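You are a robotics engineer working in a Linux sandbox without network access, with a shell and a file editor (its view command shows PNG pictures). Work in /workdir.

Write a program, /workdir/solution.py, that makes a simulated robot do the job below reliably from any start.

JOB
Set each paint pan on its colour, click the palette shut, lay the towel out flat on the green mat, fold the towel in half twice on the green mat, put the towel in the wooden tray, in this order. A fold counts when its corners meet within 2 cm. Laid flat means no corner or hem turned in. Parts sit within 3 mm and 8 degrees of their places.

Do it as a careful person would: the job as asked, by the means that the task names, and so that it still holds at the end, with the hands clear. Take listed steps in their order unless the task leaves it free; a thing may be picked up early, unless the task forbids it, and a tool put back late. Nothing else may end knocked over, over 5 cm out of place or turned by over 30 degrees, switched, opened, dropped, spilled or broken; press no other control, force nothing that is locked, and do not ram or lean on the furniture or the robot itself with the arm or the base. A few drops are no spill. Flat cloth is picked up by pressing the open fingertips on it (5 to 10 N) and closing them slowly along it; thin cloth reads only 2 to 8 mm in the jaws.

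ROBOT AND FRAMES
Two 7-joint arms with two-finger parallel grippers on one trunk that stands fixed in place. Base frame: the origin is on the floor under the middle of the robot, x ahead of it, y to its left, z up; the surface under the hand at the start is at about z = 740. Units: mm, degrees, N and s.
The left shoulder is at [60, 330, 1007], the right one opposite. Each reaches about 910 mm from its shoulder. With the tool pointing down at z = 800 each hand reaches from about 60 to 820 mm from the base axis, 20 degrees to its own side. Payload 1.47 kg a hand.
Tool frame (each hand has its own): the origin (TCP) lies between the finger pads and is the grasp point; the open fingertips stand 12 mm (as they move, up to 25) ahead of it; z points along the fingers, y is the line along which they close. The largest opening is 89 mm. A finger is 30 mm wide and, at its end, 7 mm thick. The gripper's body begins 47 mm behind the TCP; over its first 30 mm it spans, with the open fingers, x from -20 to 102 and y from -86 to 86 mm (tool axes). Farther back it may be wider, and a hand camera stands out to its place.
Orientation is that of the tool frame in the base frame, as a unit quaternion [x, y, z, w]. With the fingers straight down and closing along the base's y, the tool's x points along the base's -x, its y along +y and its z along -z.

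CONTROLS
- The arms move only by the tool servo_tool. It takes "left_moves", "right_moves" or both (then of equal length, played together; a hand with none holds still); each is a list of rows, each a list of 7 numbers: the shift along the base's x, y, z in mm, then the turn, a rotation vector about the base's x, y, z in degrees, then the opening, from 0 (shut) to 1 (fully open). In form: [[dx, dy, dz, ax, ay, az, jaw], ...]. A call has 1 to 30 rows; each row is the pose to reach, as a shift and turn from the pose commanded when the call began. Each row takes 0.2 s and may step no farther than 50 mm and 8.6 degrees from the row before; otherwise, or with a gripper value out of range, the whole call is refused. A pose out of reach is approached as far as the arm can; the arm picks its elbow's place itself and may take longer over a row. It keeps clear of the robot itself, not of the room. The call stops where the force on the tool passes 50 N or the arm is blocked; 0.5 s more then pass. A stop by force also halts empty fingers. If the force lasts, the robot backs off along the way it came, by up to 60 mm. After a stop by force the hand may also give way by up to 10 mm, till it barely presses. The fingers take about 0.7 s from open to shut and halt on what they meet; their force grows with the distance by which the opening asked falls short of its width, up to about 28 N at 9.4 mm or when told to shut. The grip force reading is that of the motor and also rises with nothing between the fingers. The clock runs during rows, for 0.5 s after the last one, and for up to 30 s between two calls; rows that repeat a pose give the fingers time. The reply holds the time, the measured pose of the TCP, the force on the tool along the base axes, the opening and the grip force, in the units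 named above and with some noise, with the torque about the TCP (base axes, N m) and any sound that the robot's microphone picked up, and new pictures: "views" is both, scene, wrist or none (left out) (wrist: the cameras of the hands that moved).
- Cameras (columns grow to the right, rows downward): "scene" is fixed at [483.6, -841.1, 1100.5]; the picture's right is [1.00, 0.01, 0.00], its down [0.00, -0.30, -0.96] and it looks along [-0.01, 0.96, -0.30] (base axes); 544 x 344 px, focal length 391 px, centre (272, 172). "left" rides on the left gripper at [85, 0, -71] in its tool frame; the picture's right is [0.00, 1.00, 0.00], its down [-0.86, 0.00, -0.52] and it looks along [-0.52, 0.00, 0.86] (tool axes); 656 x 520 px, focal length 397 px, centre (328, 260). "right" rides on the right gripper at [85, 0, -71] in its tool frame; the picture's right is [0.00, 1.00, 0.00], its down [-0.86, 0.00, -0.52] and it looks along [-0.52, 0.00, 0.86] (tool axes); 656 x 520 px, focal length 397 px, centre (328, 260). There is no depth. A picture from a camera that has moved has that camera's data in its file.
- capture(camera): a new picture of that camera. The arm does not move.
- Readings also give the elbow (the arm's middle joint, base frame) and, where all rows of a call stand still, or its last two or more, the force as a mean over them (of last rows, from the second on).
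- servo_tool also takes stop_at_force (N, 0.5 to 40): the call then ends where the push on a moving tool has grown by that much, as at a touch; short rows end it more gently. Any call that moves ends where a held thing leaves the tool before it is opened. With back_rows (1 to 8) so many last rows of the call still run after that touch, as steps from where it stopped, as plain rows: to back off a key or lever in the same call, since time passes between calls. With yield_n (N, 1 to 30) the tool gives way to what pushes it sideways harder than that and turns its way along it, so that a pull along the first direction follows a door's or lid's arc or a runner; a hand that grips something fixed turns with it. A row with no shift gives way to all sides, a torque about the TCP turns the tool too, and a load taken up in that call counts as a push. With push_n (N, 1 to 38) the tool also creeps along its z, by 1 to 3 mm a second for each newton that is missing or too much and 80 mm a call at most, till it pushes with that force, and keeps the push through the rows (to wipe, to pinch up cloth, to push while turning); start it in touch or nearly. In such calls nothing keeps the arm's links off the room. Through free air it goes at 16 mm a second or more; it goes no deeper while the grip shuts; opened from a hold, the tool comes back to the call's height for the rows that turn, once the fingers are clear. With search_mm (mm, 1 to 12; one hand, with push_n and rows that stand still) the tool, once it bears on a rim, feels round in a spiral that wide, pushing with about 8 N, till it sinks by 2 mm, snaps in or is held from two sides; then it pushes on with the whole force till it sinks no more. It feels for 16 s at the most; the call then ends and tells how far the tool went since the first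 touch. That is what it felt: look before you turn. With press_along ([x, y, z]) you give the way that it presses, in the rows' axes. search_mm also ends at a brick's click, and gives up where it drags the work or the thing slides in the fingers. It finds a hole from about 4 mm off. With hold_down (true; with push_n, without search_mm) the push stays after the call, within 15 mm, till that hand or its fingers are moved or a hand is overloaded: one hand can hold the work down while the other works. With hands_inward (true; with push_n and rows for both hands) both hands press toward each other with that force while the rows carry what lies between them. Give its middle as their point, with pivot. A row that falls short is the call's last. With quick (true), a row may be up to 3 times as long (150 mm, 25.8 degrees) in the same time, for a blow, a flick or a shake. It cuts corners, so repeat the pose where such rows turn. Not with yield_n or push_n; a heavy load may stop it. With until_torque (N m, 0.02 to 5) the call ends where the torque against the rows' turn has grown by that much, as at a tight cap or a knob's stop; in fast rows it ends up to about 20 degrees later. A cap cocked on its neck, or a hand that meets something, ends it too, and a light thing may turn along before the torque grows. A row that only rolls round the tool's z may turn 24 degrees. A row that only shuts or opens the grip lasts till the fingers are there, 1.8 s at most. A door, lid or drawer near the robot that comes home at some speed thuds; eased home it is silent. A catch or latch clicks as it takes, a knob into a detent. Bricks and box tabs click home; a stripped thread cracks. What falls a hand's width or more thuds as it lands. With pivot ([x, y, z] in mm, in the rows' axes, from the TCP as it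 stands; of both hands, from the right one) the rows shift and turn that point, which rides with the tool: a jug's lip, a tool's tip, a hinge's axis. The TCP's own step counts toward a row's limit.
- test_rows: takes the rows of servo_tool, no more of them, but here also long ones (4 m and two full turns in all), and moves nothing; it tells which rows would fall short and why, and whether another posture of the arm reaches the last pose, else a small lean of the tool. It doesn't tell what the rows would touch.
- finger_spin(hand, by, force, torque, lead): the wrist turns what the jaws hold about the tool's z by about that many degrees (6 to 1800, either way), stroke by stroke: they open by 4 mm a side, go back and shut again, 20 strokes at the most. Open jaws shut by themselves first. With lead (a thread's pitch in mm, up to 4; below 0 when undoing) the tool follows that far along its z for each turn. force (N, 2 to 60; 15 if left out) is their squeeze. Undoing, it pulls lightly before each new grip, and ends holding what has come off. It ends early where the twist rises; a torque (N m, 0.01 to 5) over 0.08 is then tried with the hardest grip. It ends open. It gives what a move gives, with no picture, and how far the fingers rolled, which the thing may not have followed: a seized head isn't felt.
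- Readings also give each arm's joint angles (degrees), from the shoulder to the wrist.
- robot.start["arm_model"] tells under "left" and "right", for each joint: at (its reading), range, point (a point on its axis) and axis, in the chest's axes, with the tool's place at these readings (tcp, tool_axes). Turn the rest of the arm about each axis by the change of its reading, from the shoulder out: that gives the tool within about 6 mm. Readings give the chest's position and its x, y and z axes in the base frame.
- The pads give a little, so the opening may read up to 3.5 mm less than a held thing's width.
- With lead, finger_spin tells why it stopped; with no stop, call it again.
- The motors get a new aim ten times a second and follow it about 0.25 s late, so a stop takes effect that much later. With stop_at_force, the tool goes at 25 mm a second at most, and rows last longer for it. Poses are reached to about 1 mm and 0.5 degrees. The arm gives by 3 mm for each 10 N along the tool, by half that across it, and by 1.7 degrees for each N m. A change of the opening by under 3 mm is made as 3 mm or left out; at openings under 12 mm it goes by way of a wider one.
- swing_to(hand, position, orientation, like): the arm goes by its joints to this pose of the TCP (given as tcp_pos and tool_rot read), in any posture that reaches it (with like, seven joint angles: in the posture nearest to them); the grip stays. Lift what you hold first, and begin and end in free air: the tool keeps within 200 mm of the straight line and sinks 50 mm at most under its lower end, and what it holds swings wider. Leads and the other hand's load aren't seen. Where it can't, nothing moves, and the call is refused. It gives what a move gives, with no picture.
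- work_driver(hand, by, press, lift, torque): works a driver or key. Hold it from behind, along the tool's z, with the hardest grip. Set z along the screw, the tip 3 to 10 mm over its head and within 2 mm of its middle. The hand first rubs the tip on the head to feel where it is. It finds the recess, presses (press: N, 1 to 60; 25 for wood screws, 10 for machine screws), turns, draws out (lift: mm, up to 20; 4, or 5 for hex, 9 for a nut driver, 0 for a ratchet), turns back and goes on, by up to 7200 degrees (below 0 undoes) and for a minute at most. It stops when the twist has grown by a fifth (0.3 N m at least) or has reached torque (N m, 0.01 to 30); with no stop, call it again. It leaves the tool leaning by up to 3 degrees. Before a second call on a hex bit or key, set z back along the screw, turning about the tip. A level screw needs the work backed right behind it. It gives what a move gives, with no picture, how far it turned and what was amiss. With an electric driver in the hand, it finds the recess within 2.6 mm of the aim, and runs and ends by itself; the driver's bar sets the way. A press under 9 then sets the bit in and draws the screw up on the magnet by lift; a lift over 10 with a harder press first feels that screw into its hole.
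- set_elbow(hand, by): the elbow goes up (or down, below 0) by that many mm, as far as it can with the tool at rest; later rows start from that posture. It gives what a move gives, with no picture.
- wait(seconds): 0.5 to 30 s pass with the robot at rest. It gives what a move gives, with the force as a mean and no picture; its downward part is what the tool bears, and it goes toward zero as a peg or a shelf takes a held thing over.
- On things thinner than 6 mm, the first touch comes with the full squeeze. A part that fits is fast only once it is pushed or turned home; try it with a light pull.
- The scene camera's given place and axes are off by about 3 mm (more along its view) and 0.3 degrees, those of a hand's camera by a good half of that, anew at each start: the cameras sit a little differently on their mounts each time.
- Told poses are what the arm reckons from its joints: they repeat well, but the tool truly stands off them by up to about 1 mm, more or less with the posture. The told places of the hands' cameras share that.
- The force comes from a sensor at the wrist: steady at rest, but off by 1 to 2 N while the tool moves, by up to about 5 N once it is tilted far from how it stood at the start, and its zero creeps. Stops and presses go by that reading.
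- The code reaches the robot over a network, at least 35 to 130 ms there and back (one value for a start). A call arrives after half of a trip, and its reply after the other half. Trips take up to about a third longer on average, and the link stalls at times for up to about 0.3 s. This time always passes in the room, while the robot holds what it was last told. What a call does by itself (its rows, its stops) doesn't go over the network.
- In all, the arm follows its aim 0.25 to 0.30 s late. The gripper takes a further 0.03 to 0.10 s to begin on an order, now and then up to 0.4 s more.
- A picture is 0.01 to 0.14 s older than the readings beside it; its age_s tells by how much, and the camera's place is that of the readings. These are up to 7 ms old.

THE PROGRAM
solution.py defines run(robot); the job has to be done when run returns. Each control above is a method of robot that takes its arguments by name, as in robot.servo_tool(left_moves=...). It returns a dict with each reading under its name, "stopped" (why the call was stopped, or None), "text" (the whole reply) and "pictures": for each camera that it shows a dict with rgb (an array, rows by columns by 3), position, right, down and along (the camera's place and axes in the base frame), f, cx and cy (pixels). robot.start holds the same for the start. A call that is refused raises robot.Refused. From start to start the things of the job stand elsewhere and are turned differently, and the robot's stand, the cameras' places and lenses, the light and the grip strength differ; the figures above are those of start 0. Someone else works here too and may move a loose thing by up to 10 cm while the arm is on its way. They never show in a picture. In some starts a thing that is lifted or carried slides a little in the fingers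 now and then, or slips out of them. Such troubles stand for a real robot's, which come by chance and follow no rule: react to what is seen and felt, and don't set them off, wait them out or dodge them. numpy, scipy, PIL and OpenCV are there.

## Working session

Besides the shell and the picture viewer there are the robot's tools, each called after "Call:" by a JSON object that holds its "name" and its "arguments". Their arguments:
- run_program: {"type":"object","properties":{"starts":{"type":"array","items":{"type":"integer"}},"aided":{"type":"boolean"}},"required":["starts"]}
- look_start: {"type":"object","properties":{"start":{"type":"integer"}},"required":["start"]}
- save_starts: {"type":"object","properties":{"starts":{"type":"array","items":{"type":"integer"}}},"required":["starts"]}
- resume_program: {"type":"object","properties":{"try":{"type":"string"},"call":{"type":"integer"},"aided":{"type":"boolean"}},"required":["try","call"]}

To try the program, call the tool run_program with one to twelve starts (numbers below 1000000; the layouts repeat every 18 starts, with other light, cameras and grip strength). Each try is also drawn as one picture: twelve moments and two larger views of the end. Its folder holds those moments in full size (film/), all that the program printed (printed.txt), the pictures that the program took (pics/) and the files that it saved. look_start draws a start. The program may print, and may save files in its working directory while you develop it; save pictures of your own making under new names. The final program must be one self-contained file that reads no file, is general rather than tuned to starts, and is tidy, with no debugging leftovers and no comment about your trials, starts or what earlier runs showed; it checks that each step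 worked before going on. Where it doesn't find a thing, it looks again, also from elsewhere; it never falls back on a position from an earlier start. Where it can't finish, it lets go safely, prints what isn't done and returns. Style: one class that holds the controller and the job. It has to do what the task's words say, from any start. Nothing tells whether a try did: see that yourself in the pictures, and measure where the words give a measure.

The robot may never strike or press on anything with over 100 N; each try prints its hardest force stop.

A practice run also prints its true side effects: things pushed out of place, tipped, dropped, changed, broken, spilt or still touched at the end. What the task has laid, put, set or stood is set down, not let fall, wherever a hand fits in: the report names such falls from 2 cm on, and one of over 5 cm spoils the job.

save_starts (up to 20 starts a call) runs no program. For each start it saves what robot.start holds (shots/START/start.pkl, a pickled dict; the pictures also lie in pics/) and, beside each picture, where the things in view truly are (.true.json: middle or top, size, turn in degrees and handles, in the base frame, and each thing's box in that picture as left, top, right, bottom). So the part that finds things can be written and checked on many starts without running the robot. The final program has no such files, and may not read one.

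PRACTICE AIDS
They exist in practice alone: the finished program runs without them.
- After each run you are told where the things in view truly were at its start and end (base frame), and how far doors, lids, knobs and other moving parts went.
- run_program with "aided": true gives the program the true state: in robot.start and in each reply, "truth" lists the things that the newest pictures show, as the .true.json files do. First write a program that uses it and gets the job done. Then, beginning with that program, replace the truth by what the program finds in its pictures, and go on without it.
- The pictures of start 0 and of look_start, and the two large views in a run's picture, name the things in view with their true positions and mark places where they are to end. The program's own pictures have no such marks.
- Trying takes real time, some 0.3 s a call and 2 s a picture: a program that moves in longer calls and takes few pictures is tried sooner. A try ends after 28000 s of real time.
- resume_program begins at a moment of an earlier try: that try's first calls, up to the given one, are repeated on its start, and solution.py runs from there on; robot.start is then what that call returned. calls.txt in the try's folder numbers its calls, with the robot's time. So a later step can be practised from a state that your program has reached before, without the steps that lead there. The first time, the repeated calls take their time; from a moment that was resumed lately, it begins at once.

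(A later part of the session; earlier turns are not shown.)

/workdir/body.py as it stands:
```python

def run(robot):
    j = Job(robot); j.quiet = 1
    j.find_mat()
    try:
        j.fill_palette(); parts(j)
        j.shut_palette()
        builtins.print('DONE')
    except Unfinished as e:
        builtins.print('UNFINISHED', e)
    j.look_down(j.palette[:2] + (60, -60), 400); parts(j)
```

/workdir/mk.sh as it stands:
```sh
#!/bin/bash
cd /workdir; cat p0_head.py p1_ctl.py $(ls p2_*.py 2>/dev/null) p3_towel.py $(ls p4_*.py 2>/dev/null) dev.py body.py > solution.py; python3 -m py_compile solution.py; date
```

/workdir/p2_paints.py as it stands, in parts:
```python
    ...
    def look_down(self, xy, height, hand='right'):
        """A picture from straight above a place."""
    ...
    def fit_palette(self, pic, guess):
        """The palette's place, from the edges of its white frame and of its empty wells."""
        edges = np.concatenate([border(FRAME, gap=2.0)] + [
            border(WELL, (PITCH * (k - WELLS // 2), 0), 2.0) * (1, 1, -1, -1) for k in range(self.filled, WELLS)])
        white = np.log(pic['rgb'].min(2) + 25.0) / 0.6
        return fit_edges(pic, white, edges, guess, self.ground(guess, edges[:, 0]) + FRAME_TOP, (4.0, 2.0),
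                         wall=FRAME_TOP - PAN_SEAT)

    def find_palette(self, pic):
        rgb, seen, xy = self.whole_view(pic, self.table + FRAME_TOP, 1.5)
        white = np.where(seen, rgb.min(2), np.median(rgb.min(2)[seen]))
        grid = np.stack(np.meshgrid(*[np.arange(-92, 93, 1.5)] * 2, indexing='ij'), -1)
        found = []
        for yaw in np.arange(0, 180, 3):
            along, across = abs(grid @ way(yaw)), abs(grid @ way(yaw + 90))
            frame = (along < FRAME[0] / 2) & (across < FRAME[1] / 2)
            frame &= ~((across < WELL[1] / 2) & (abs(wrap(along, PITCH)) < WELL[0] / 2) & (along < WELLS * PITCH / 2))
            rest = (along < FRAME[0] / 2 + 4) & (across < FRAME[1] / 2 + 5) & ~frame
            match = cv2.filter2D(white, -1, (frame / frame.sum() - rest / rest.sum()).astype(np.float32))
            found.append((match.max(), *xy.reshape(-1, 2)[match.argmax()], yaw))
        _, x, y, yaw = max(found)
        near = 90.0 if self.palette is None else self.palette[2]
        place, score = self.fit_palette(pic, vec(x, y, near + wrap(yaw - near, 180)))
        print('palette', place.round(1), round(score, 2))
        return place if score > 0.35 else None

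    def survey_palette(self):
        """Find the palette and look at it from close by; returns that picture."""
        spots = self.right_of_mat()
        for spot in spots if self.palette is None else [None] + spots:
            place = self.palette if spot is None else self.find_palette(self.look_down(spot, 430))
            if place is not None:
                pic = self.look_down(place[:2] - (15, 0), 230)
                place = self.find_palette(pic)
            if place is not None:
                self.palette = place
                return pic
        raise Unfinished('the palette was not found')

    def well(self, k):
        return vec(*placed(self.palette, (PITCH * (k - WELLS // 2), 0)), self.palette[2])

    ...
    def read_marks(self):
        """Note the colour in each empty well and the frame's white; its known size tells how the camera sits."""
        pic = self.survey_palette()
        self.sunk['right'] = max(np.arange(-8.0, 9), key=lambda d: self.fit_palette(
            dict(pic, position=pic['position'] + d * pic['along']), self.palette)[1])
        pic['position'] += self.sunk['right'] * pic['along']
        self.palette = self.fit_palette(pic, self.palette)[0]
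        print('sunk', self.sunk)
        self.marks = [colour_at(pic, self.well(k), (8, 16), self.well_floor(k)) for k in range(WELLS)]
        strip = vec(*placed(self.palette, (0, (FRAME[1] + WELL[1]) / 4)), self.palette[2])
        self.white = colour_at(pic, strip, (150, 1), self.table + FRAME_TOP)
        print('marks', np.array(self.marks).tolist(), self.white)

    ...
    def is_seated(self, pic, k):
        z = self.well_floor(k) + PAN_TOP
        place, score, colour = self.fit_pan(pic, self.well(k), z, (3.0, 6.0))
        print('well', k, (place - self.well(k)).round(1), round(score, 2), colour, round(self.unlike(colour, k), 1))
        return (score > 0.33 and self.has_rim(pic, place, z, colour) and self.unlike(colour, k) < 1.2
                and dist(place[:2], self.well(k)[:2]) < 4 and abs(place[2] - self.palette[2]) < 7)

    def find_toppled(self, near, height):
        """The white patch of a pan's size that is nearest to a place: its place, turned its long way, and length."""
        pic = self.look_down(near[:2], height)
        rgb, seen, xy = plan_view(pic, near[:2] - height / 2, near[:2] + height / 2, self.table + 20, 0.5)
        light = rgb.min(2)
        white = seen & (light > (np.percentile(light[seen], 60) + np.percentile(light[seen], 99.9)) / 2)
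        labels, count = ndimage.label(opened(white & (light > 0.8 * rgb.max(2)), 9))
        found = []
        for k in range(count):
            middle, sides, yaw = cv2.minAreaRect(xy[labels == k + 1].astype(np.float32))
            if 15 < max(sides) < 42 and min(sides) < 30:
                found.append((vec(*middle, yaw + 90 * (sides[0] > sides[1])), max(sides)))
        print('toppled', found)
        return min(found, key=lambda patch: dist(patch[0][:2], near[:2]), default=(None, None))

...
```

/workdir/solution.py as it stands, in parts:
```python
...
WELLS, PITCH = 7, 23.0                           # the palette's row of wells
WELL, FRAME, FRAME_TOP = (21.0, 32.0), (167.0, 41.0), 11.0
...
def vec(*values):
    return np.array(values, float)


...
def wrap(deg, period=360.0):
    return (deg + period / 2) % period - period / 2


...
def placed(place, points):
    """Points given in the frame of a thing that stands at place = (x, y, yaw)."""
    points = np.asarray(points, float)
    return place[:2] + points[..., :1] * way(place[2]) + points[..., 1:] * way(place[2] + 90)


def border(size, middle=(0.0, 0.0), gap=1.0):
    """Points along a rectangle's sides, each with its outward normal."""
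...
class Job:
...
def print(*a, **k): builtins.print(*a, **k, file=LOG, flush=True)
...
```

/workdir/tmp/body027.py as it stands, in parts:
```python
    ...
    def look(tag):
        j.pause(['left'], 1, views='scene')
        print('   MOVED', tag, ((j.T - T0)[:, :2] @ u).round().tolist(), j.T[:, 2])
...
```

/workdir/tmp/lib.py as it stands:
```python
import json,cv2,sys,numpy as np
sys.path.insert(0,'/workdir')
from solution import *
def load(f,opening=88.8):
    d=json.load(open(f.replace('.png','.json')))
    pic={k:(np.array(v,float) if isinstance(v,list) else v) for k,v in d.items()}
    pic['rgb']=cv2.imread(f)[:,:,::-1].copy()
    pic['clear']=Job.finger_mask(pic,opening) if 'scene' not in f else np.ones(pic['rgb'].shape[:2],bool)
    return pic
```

Call:
{"name": "run_program", "arguments": {"starts": [8,10,11,12], "aided": true}}

```text
start 8: the program ran to its end; ended at 159 s after 95 calls; force stops 0; side effects: none; picture: runs/051_start8/film.png
truly, at the start (base frame, mm): pocket palette middle [465.0, -260.0, 745.0], turned -90.0 degrees; paint pan middle [522.0, -208.0, 747.0], turned -89.0 degrees; paint pan middle [529.0, -255.0, 747.0], turned 24.0 degrees; paint pan middle [636.0, -307.0, 747.0], turned -73.0 degrees; paint pan middle [706.0, -352.0, 747.0], turned 116.0 degrees; paint pan middle [577.0, -216.0, 747.0], turned 101.0 degrees; paint pan middle [600.0, -167.0, 747.0], turned -162.0 degrees; paint pan middle [585.0, -324.0, 747.0], turned -102.0 degrees; palette lid middle [568.0, -400.0, 750.0], turned 0.0 degrees; towel middle [759.0, -222.0, 757.0], its own corners [[765.0, -195.0, 741.0], [840.0, -308.0, 742.0], [755.0, -219.0, 781.0], [662.0, -131.0, 743.0]], 26% lying open; green mat top [490.0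, 155.0, 742.0], turned 90.0 degrees; cloth tray top [318.0, -300.0, 745.0], turned -90.0 degrees; wooden tray middle [318.0, -300.0, 752.0], turned -90.0 degrees
truly, at the end (base frame, mm): pocket palette middle [466.0, -260.0, 745.0], turned -91.0 degrees; paint pan middle [466.0, -213.0, 752.0], turned -91.0 degrees; palette lid middle [466.0, -260.0, 756.0], turned 90.0 degrees; towel middle [759.0, -222.0, 757.0], its own corners [[765.0, -195.0, 741.0], [840.0, -308.0, 742.0], [755.0, -219.0, 781.0], [662.0, -131.0, 743.0]], 26% lying open; green mat top [490.0, 155.0, 742.0], turned 90.0 degrees; cloth tray top [318.0, -300.0, 745.0], turned -90.0 degrees; wooden tray middle [318.0, -300.0, 752.0], turned -90.0 degrees; folded t-shirt middle [509.0, 612.0, 771.0], turned -89.0 degrees; folded t-shirt middle [518.0, 617.0, 750.0], turned -91.0 degrees; stamp holder middle [325.0, 615.0, 750.0], turned -90.0 degrees; fabric stamp middle [242.0, 515.0, 766.0], turned -76.0 degrees; fabric stamp middle [242.0, 580.0, 766.0], turned -83.0 degrees; fabric stamp middle [242.0, 645.0, 766.0], turned -87.0 degrees; fabric stamp middle [242.0, 710.0, 766.0], turned -99.0 degrees
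DONE

start 10: the program ran to its end; ended at 187 s after 106 calls; force stops 0; side effects: none; picture: runs/051_start10/film.png
truly, at the start (base frame, mm): pocket palette middle [465.0, -210.0, 745.0], turned -90.0 degrees; paint pan middle [563.0, -108.0, 749.0], turned 154.0 degrees; paint pan middle [625.0, -112.0, 747.0], turned 13.0 degrees; paint pan middle [493.0, -413.0, 747.0], turned -92.0 degrees; paint pan middle [555.0, -191.0, 747.0], turned 72.0 degrees; paint pan middle [614.0, -197.0, 747.0], turned 82.0 degrees; paint pan middle [585.0, -272.0, 747.0], turned -108.0 degrees; paint pan middle [529.0, -259.0, 747.0], turned 124.0 degrees; palette lid middle [537.0, -348.0, 750.0], turned -1.0 degrees; towel middle [777.0, -199.0, 759.0], its own corners [[773.0, -164.0, 749.0], [836.0, -301.0, 741.0], [783.0, -225.0, 776.0], [680.0, -96.0, 741.0]], 25% lying open; green mat top [490.0, 205.0, 742.0], turned 90.0 degrees; cloth tray top [318.0, -250.0, 745.0], turned -90.0 degrees; wooden tray middle [318.0, -250.0, 752.0], turned -90.0 degrees
truly, at the end (base frame, mm): pocket palette middle [468.0, -210.0, 745.0], turned -89.0 degrees; paint pan middle [468.0, -233.0, 752.0], turned 93.0 degrees; paint pan middle [466.0, -141.0, 752.0], turned 91.0 degrees; palette lid middle [468.0, -210.0, 755.0], turned 91.0 degrees; towel middle [777.0, -199.0, 755.0], its own corners [[772.0, -167.0, 741.0], [840.0, -297.0, 741.0], [773.0, -228.0, 768.0], [682.0, -97.0, 741.0]], 27% lying open; green mat top [490.0, 205.0, 742.0], turned 90.0 degrees; cloth tray top [318.0, -250.0, 745.0], turned -90.0 degrees; wooden tray middle [318.0, -250.0, 752.0], turned -90.0 degrees; folded t-shirt middle [510.0, 662.0, 771.0], turned -89.0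 degrees; fabric stamp middle [242.0, 565.0, 766.0], turned -76.0 degrees; stamp holder middle [325.0, 665.0, 750.0], turned -90.0 degrees; folded t-shirt middle [518.0, 667.0, 750.0], turned -91.0 degrees; fabric stamp middle [242.0, 630.0, 766.0], turned -83.0 degrees; fabric stamp middle [242.0, 695.0, 766.0], turned -87.0 degrees
DONE

start 11: the program ran to its end; ended at 457 s after 288 calls; force stops 0; side effects: none; picture: runs/051_start11/film.png
truly, at the start (base frame, mm): pocket palette middle [465.0, -210.0, 745.0], turned -90.0 degrees; paint pan middle [527.0, -108.0, 747.0], turned -81.0 degrees; paint pan middle [525.0, -167.0, 747.0], turned -105.0 degrees; paint pan middle [534.0, -267.0, 747.0], turned -88.0 degrees; paint pan middle [456.0, -343.0, 747.0], turned -176.0 degrees; paint pan middle [591.0, -148.0, 747.0], turned -103.0 degrees; paint pan middle [613.0, -202.0, 747.0], turned -90.0 degrees; paint pan middle [532.0, -215.0, 747.0], turned -140.0 degrees; palette lid middle [604.0, -334.0, 750.0], turned 9.0 degrees; towel middle [776.0, -204.0, 758.0], its own corners [[776.0, -160.0, 747.0], [831.0, -310.0, 741.0], [779.0, -236.0, 769.0], [701.0, -89.0, 743.0]], 25% lying open; green mat top [490.0, 205.0, 742.0], turned 90.0 degrees; cloth tray top [318.0, -250.0, 745.0], turned -90.0 degrees; wooden tray middle [318.0, -250.0, 752.0], turned -90.0 degrees
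truly, at the end (base frame, mm): pocket palette middle [469.0, -209.0, 745.0], turned -90.0 degrees; paint pan middle [469.0, -232.0, 752.0], turned -89.0 degrees; paint pan middle [468.0, -139.0, 752.0], turned -90.0 degrees; paint pan middle [468.0, -187.0, 752.0], turned -90.0 degrees; palette lid middle [469.0, -209.0, 755.0], turned 90.0 degrees; towel middle [776.0, -204.0, 758.0], its own corners [[776.0, -160.0, 747.0], [831.0, -310.0, 741.0], [779.0, -236.0, 769.0], [701.0, -89.0, 743.0]], 25% lying open; green mat top [490.0, 205.0, 742.0], turned 90.0 degrees; cloth tray top [319.0, -251.0, 745.0], turned -90.0 degrees; wooden tray middle [319.0, -251.0, 752.0], turned -90.0 degrees; folded t-shirt middle [510.0, 662.0, 771.0], turned -89.0 degrees; fabric stamp middle [242.0, 565.0, 766.0], turned -76.0 degrees; stamp holder middle [325.0, 665.0, 750.0], turned -90.0 degrees; folded t-shirt middle [518.0, 667.0, 750.0], turned -91.0 degrees; fabric stamp middle [242.0, 630.0, 766.0], turned -83.0 degrees; fabric stamp middle [242.0, 695.0, 766.0], turned -87.0 degrees
DONE

start 12: the program ran to its end; ended at 161 s after 99 calls; force stops 0; side effects: none; picture: runs/051_start12/film.png
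truly, at the start (base frame, mm): pocket palette middle [468.0, -165.0, 745.0], turned -86.0 degrees; paint pan middle [543.0, -113.0, 747.0], turned -75.0 degrees; paint pan middle [488.0, -293.0, 747.0], turned -176.0 degrees; paint pan middle [541.0, -228.0, 747.0], turned -44.0 degrees; paint pan middle [626.0, -175.0, 747.0], turned 6.0 degrees; paint pan middle [557.0, -167.0, 747.0], turned -96.0 degrees; paint pan middle [535.0, -64.0, 747.0], turned -10.0 degrees; paint pan middle [606.0, -223.0, 747.0], turned -58.0 degrees; palette lid middle [647.0, -331.0, 750.0], turned 13.0 degrees; towel middle [754.0, -169.0, 758.0], its own corners [[761.0, -119.0, 754.0], [821.0, -266.0, 741.0], [757.0, -197.0, 772.0], [662.0, -59.0, 741.0]], 26% lying open; green mat top [490.0, 255.0, 742.0], turned 90.0 degrees; cloth tray top [318.0, -200.0, 745.0], turned -90.0 degrees; wooden tray middle [318.0, -200.0, 752.0], turned -90.0 degrees
truly, at the end (base frame, mm): pocket palette middle [469.0, -167.0, 745.0], turned -86.0 degrees; paint pan middle [471.0, -190.0, 752.0], turned -86.0 degrees; paint pan middle [472.0, -213.0, 752.0], turned 94.0 degrees; paint pan middle [467.0, -145.0, 752.0], turned -86.0 degrees; paint pan middle [466.0, -122.0, 752.0], turned 94.0 degrees; palette lid middle [469.0, -167.0, 756.0], turned 94.0 degrees; towel middle [754.0, -169.0, 758.0], its own corners [[761.0, -119.0, 754.0], [821.0, -266.0, 741.0], [757.0, -197.0, 772.0], [662.0, -59.0, 741.0]], 26% lying open; green mat top [490.0, 255.0, 742.0], turned 90.0 degrees; cloth tray top [318.0, -200.0, 745.0], turned -90.0 degrees; wooden tray middle [318.0, -200.0, 752.0], turned -90.0 degrees; folded t-shirt middle [510.0, 712.0, 771.0], turned -89.0 degrees; fabric stamp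 middle [242.0, 615.0, 766.0], turned -76.0 degrees; stamp holder middle [325.0, 715.0, 750.0], turned -90.0 degrees; folded t-shirt middle [518.0, 717.0, 750.0], turned -91.0 degrees; fabric stamp middle [242.0, 680.0, 766.0], turned -83.0 degrees; fabric stamp middle [242.0, 745.0, 766.0], turned -87.0 degrees
DONE
```

```bash
cd /workdir; for s in 8 10 11 12; do echo == $s; grep -E "^(seat|MISH|sunk|toppled)" runs/051_start$s/log.txt | cut -c1-110 | tr '\n' ';' | sed 's/seat //g' | cut -c1-1900; echo; done; grep -h "heard" runs/051*/log.txt | sed 's/.*heard/heard/' | sort | uniq -c; grep -B3 MISHAP runs/051_start11/log.txt | cut -c1-170 | head -40
```

```text
== 8
sunk {'left': 0.0, 'right': np.float64(-1.0)};(0, 0) 6.3;(1.3, 0) 0.3;(0, 0) -0.7;(0, 0) -0.8;(0, 0) 0.0;(0, 0) -0.6;(0, 0) -0.7;(0, 0) 0.5;(0, 0) -0.5;

== 10
sunk {'left': 0.0, 'right': np.float64(4.0)};(0, 0) -0.5;(0, 0) -0.2;(0, 0) -0.5;(0, 0) 0.0;(0, 0) -0.2;(0, 0) -0.3;(0, 0) -0.6;MISHAP the pan is not where it was seen;(0, 0) -0.5;

== 11
sunk {'left': 0.0, 'right': np.float64(1.0)};(0, 0) -0.7;(0, 0) 4.9;(1.3, 0) 4.9;(-1.3, 0) 5.0;(0, 1.4) 0.1;(0, 0) 4.7;(1.3, 0) -0.3;(0, 0) -0.1;(0, 0) -0.5;(0, 0) -0.6;(0, 0) -0.2;(0, 0) 3.6;(1.3, 0) 4.7;(-1.3, 0) -0.9;MISHAP something is in the way of the fingers;(0, 0) 5.0;(1.3, 0) 5.2;(-1.3, 0) 3.4;(0, 1.4) 3.5;(0, -1.4) 8.8;(2.6, 0) 8.7;(-2.6, 0) 3.8;MISHAP something is in the way of the fingers;(0, 0) 4.9;(1.3, 0) 4.9;(-1.3, 0) 4.9;(0, 1.4) 4.8;(0, -1.4) 4.8;(2.6, 0) 5.0;(-2.6, 0) 4.9;(2, 1.8) 5.0;(2, -1.8) 4.8;(-2, 1.8) 4.9;(-2, -1.8) 5.0;MISHAP it does not go in;(0, 0) 6.1;(1.3, 0) 5.8;(-1.3, 0) 5.8;(0, 1.4) 6.0;(0, -1.4) 5.9;(2.6, 0) 5.7;(-2.6, 0) 5.8;(2, 1.8) 5.9;(2, -1.8) 5.9;(-2, 1.8) 5.8;(-2, -1.8) 5.9;MISHAP it does not go in;(0, 0) 5.4;(1.3, 0) 5.4;(-1.3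, 0) 5.4;(0, 1.4) 5.4;(0, -1.4) 5.6;(2.6, 0) -0.4;MISHAP something is in the way of the fingers;(0, 0) 7.1;(1.3, 0) 7.8;(-1.3, 0) 7.3;(0, 1.4) 7.6;(0, -1.4) 3.3;

== 12
sunk {'left': 0.0, 'right': np.float64(-1.0)};(0, 0) 6.7;(1.3, 0) 0.6;(0, 0) -0.5;(0, 0) 0.1;(0, 0) 0.0;(0, 0) -0.3;(0, 0) 5.8;(1.3, 0) 5.7;(-1.3, 0) 5.9;(0, 1.4) -0.3;(0, 0) 1.1;(0, 0) -0.3;

      4 heard: snap
near 1 [ 467.5 -262.6   90.2] 0.67 [ 73. 129.  77.]
[105 servo t=162.0 +0.8 real 1] r 467.5 -257 794 90.1 -0.1 0.2 38.8 F[0.5,-0.2,0.5] g0 q[21,7,-11,-82]
[106 servo t=163.7 +1.7 real 2] r 467.6 -257.2 775.2 90.1 -0.1 0.2 39.1 F[-0.3,0.0,1.3] g0 q[21,10,-10,-83] stopped in row 4 (right hand): the force on the tool changed b
MISHAP something is in the way of the fingers
--
near 1 [ 468.6 -263.6   89.7] 0.54 [ 67. 118.  70.]
[141 servo t=217.3 +0.9 real 1] r 469.4 -257.8 793.1 89.2 -0.2 0 38.8 F[0.1,0.0,0.3] g0 q[34,9,-24,-84]
[142 servo t=219.0 +1.7 real 3] r 468.7 -258.3 775 89.2 -0.3 0 38.8 F[-0.2,-0.7,1.6] g0 q[33,11,-23,-86] stopped in row 4 (right hand): the force on the tool changed by a
MISHAP something is in the way of the fingers
--
[180 servo t=276.9 +1.3 real 2] r 469 -290 787.1 89.4 0.1 0.1 29.9 F[0.2,-0.2,0.0] g28 q[50,11,-43,-95]
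[181 servo t=278.3 +1.4 real 2] r 469.5 -290.6 782.5 89.4 0 0.2 29.9 F[-0.1,-0.3,0.6] g28 q[49,12,-42,-96] stopped in row 4 (right hand): the force on the tool changed by
seat (-2, -1.8) 5.0
MISHAP it does not go in
--
[222 servo t=346.6 +1.2 real 2] r 470.4 -290.7 787 91.1 0.2 0 29.9 F[-0.1,0.0,0.0] g28 q[1,8,3,-84]
[223 servo t=347.9 +1.3 real 2] r 469.9 -290.7 783.4 91.1 0.2 0 29.9 F[0.0,0.1,0.6] g28 q[1,9,3,-84] stopped in row 3 (right hand): the force on the tool changed by as mu
seat (-2, -1.8) 5.9
MISHAP it does not go in
--
near 1 [ 470.5 -262.    90.6] 0.55 [ 69. 120.  71.]
[258 servo t=405.9 +0.9 real 1] r 470.4 -255.5 793.5 91 -0.2 -0.1 38.8 F[-0.3,0.2,0.0] g0 q[17,8,-7,-82]
[259 servo t=407.6 +1.7 real 3] r 470.6 -256.1 775.1 91 -0.3 -0 39.1 F[-0.5,-0.1,1.1] g0 q[17,11,-6,-82] stopped in row 4 (right hand): the force on the tool changed by a
MISHAP something is in the way of the fingers
```

```bash
cd /workdir; grep -E "^(well|palette|near|held|MISH|sunk|\[[0-9. -]+\] [0-9]+$)" runs/051_start11/log.txt | cut -c1-130 | sed -n 18,62p;  grep -E "^(well|palette|MISH)" runs/051_start10/log.txt | cut -c1-130
```

```text
held [ 465.8 -168.4   90.1] 0.58 palette [ 465.9 -214.5   89.3] 0.78 [-6.1 -0.3 -0.2  0.   0. ] [-5.4 -0.4  0.3  0.   0. ]
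near 6 [ 526.7 -170.4   74.7] 0.67 [223. 194.  63.]
held [ 467.7 -144.9   89.5] 0.57 palette [ 466.4 -214.4   89.4] 0.72 [-6.2 -0.3 -0.3  0.   0. ] [-5.3 -1.9 -0.1  0.   0. ]
palette [ 463.9 -235.1   89.4] 0.68
well 0 [0.1 0.5 1.8] 0.08 [90. 87. 89.] 0.1
[ 3.   2.8  3.   3.   1.9  0.8 -0.4] 1
[ 3.   2.8  3.   3.   1.9  0.8 -0.4] 1
[ 3.   2.8  3.   3.   1.9  0.8 -0.4] 1
[ 3.   2.8  3.   3.   1.9  0.8 -0.4] 1
[ 3.   2.8  3.   3.   1.9  0.8 -0.4] 1
[-0.7 -0.6 -0.6 -0.7 -0.7 -0.6 -0.5] 7
[ 3.   2.8  3.   3.   1.9  0.8 -0.4] 1
near 0 [ 465.9 -283.8   88.1] 0.68 [42. 40. 41.]
held [ 464.3 -304.5   90. ] 0.7 palette [ 467.5 -238.3   89.8] 0.45 [ 0.3 -0.5  0.1  0.   0. ] [ 0.3 -2.2  0.7  0.   0. ]
near 1 [ 467.5 -262.6   90.2] 0.67 [ 73. 129.  77.]
MISHAP something is in the way of the fingers
palette [ 464.7 -214.5   89.8] 0.48
well 0 [1.2 2.3 0.2] 0.47 [49. 47. 48.] 0.1
[-0.2  3.   3.   3.   2.8  3.   3. ] 1
[-0.2  3.   3.   3.   2.8  3.   3. ] 1
[-0.2  3.   3.   3.   2.8  3.   3. ] 1
[-0.2  3.   3.   3.   2.8  3.   3. ] 1
[-0.2  3.   3.   3.   2.8  3.   3. ] 1
[-0.4 -0.6 -0.6 -0.7 -0.7 -0.6 -0.5] 7
[-0.2  3.   3.   3.   2.8  3.   3. ] 1
near 0 [ 465.  -309.6   91.4] 0.52 [40. 37. 37.]
held [ 465.5 -287.1   90.5] 0.56 palette [ 468.2 -217.1   90.2] 0.55 [ 0.  -0.6 -0.2  0.   0. ] [-4.4 -2.   0.3  0.   0. ]
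near 1 [ 468.6 -263.6   89.7] 0.54 [ 67. 118.  70.]
MISHAP something is in the way of the fingers
palette [ 465.5 -217.7   90.2] 0.48
well 0 [-0.4  4.1 -2.3] 0.64 [49. 47. 48.] 0.1
[-0.6 -0.5 -0.6 -0.6 -0.7 -0.6 -0.5] 7
near 0 [ 467.9 -283.9   89.6] 0.7 [46. 44. 46.]
held [ 468.7 -285.8   91.5] 0.69 palette [ 468.7 -216.2   91. ] 0.53 [0.6 0.5 0.1 0.  0. ] [ 1.4 -1.8  1.5  0.   0. ]
MISHAP it does not go in
palette [ 466.9 -216.1   90.6] 0.48
well 0 [-1.5  3.8 -1. ] 0.22 [50. 49. 50.] 0.0
[-0.4  3.   3.   3.   3.   3.   3. ] 1
[-0.4  3.   3.   3.   3.   3.   3. ] 1
[-0.4  3.   3.   3.   3.   3.   3. ] 1
[-0.4  3.   3.   3.   3.   3.   3. ] 1
[-0.4  1.1  2.6  3.   3.   3.   3. ] 4
[-0.4 -0.6 -0.6 -0.7 -0.7 -0.6 -0.5] 7
[-0.4  1.1  2.6  3.   3.   3.   3. ] 4
near 0 [ 530.8 -163.9   75. ] 0.65 [49. 47. 49.]
palette [ 461.7 -212.7   90. ] 0.65
palette [ 462.5 -212.    90.1] 0.6
palette [ 464.6 -236.5   91.2] 0.64
well 0 [-1.5 -1.3 -2.2] 0.3 [105. 107. 114.] 0.3
MISHAP the pan is not where it was seen
palette [ 463.2 -213.    90.6] 0.41
well 0 [ 0.4 -1.7 -0.7] 0.59 [62. 62. 66.] 0.2
well 1 [-0.2 -2.7 -0.6] 0.68 [102. 177. 114.] 0.0
well 2 [-0.2 -2.2  2. ] 0.56 [ 86. 138. 231.] 0.0
well 3 [ 0.  -3.4 -0.5] 0.56 [165. 122. 218.] 0.0
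well 4 [ 0.8 -3.3 -0.5] 0.53 [253. 120. 119.] 0.0
well 5 [ 0.  -3.2 -0.9] 0.6 [255. 200. 133.] 0.4
well 6 [-0.7 -2.6 -0.7] 0.62 [255. 255. 163.] 0.4
```

```bash
cd /workdir; python3 - <<'E'
s=open('p2_paints.py').read()
s=s.replace("""        edges = np.concatenate([border(FRAME, gap=2.0)] + [
            border""","""        frame = border(FRAME, gap=2.0)
        edges = np.concatenate([frame] + [frame[frame[:, 2] != 0]] * 2 + [
            border""")
s=s.replace("""        place, score = self.fit_palette(pic, vec(x, y, near + wrap(yaw - near, 180)))
""","""        yaw = near + wrap(yaw - near, 180)
        place, score = max((self.fit_palette(pic, vec(*placed(vec(x, y, yaw), (shift, 0)), yaw))
                            for shift in (-PITCH, 0, PITCH)), key=lambda fit: fit[1])
""")
s=s.replace("pic = self.look_down(place[:2] - (15, 0), 230)","pic = self.look_down(place[:2] - (10, 0), 230 + 10 * self.filled)")
s=s.replace("""            pic = self.survey_palette()
            self.filled = doubtful = next((k for k in range(WELLS) if not self.is_seated(pic, k)), WELLS)
""","""            self.filled = doubtful = self.count_seated()
""")
s=s.replace('''    def find_toppled(''','''    def count_seated(self):
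        """How many wells, from the first on, hold their pans; one that should but seems not to gets a second look."""
        pic = self.survey_palette()
        for k in range(WELLS):
            if not self.is_seated(pic, k):
                if k >= self.filled or not self.is_seated(self.look_down(self.well(k)[:2], 220), k):
                    return k
        return WELLS

    def find_toppled(''')
open('p2_paints.py','w').write(s)
E
./mk.sh; cat > tmp/t8.py <<'E'
import sys; sys.path.insert(0,'tmp')
from lib import *
import solution; solution.print=lambda *a,**k:None
import glob,re
j=Job.__new__(Job); j.table=740.; j.filled=7; j.palette=None
Job.ground=lambda s,p,a: 740.+0*np.asarray(a)
for r,sunk in (('049_start1',0),('049_start3',1.5),('050_start9',-2),('050_start10',4),('051_start10',4),('051_start11',1),('051_start12',-1)):
    out=[]
    for f in sorted(glob.glob(f'runs/{r}/pics/*right.png')):
        pic=load(f,88)
        if not 965<pic['position'][2]<975: continue
        pic['position']+=sunk*pic['along']
        p=j.find_palette(pic)
        out.append((f[-13:-10],None if p is None else (p.round(1).tolist(),round(float(j.fit_palette(pic,p)[1]),2))))
    print(r,out[:5])
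E
python3 tmp/t8.py
```

```text
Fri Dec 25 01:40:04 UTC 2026
049_start1 [('007', ([516.4, -117.2, 84.5], 0.68)), ('083', ([516.4, -118.8, 84.5], 0.62)), ('099', ([516.4, -118.7, 84.5], 0.61)), ('113', ([516.2, -119.0, 84.5], 0.64)), ('126', ([516.4, -118.7, 84.6], 0.63))]
049_start3 [('007', ([464.1, -208.6, 90.2], 0.8)), ('009', ([464.1, -208.5, 90.1], 0.8)), ('105', ([465.7, -205.8, 90.1], 0.8)), ('117', ([465.8, -205.9, 90.0], 0.79))]
050_start9 [('007', ([464.8, -212.2, 90.1], 0.91)), ('155', ([465.6, -212.7, 90.1], 0.81)), ('184', ([466.9, -213.5, 89.9], 0.9))]
050_start10 [('007', ([463.1, -212.1, 90.1], 0.86)), ('121', ([465.1, -211.5, 90.1], 0.83)), ('149', ([464.9, -211.0, 89.8], 0.82)), ('167', ([465.2, -211.3, 90.1], 0.85))]
051_start10 [('008', ([462.1, -212.3, 90.2], 0.85)), ('095', ([464.1, -213.0, 91.2], 0.81)), ('113', ([463.5, -215.7, 90.7], 0.79))]
051_start11 [('008', ([464.5, -213.0, 90.0], 0.9)), ('100', ([464.0, -213.7, 89.4], 0.87)), ('133', ([465.2, -214.3, 89.9], 0.8)), ('174', ([465.7, -214.5, 90.2], 0.88)), ('220', ([467.2, -213.6, 90.5], 0.9))]
051_start12 [('009', ([468.1, -165.0, 93.7], 0.84)), ('101', ([467.7, -168.2, 93.9], 0.83))]
```

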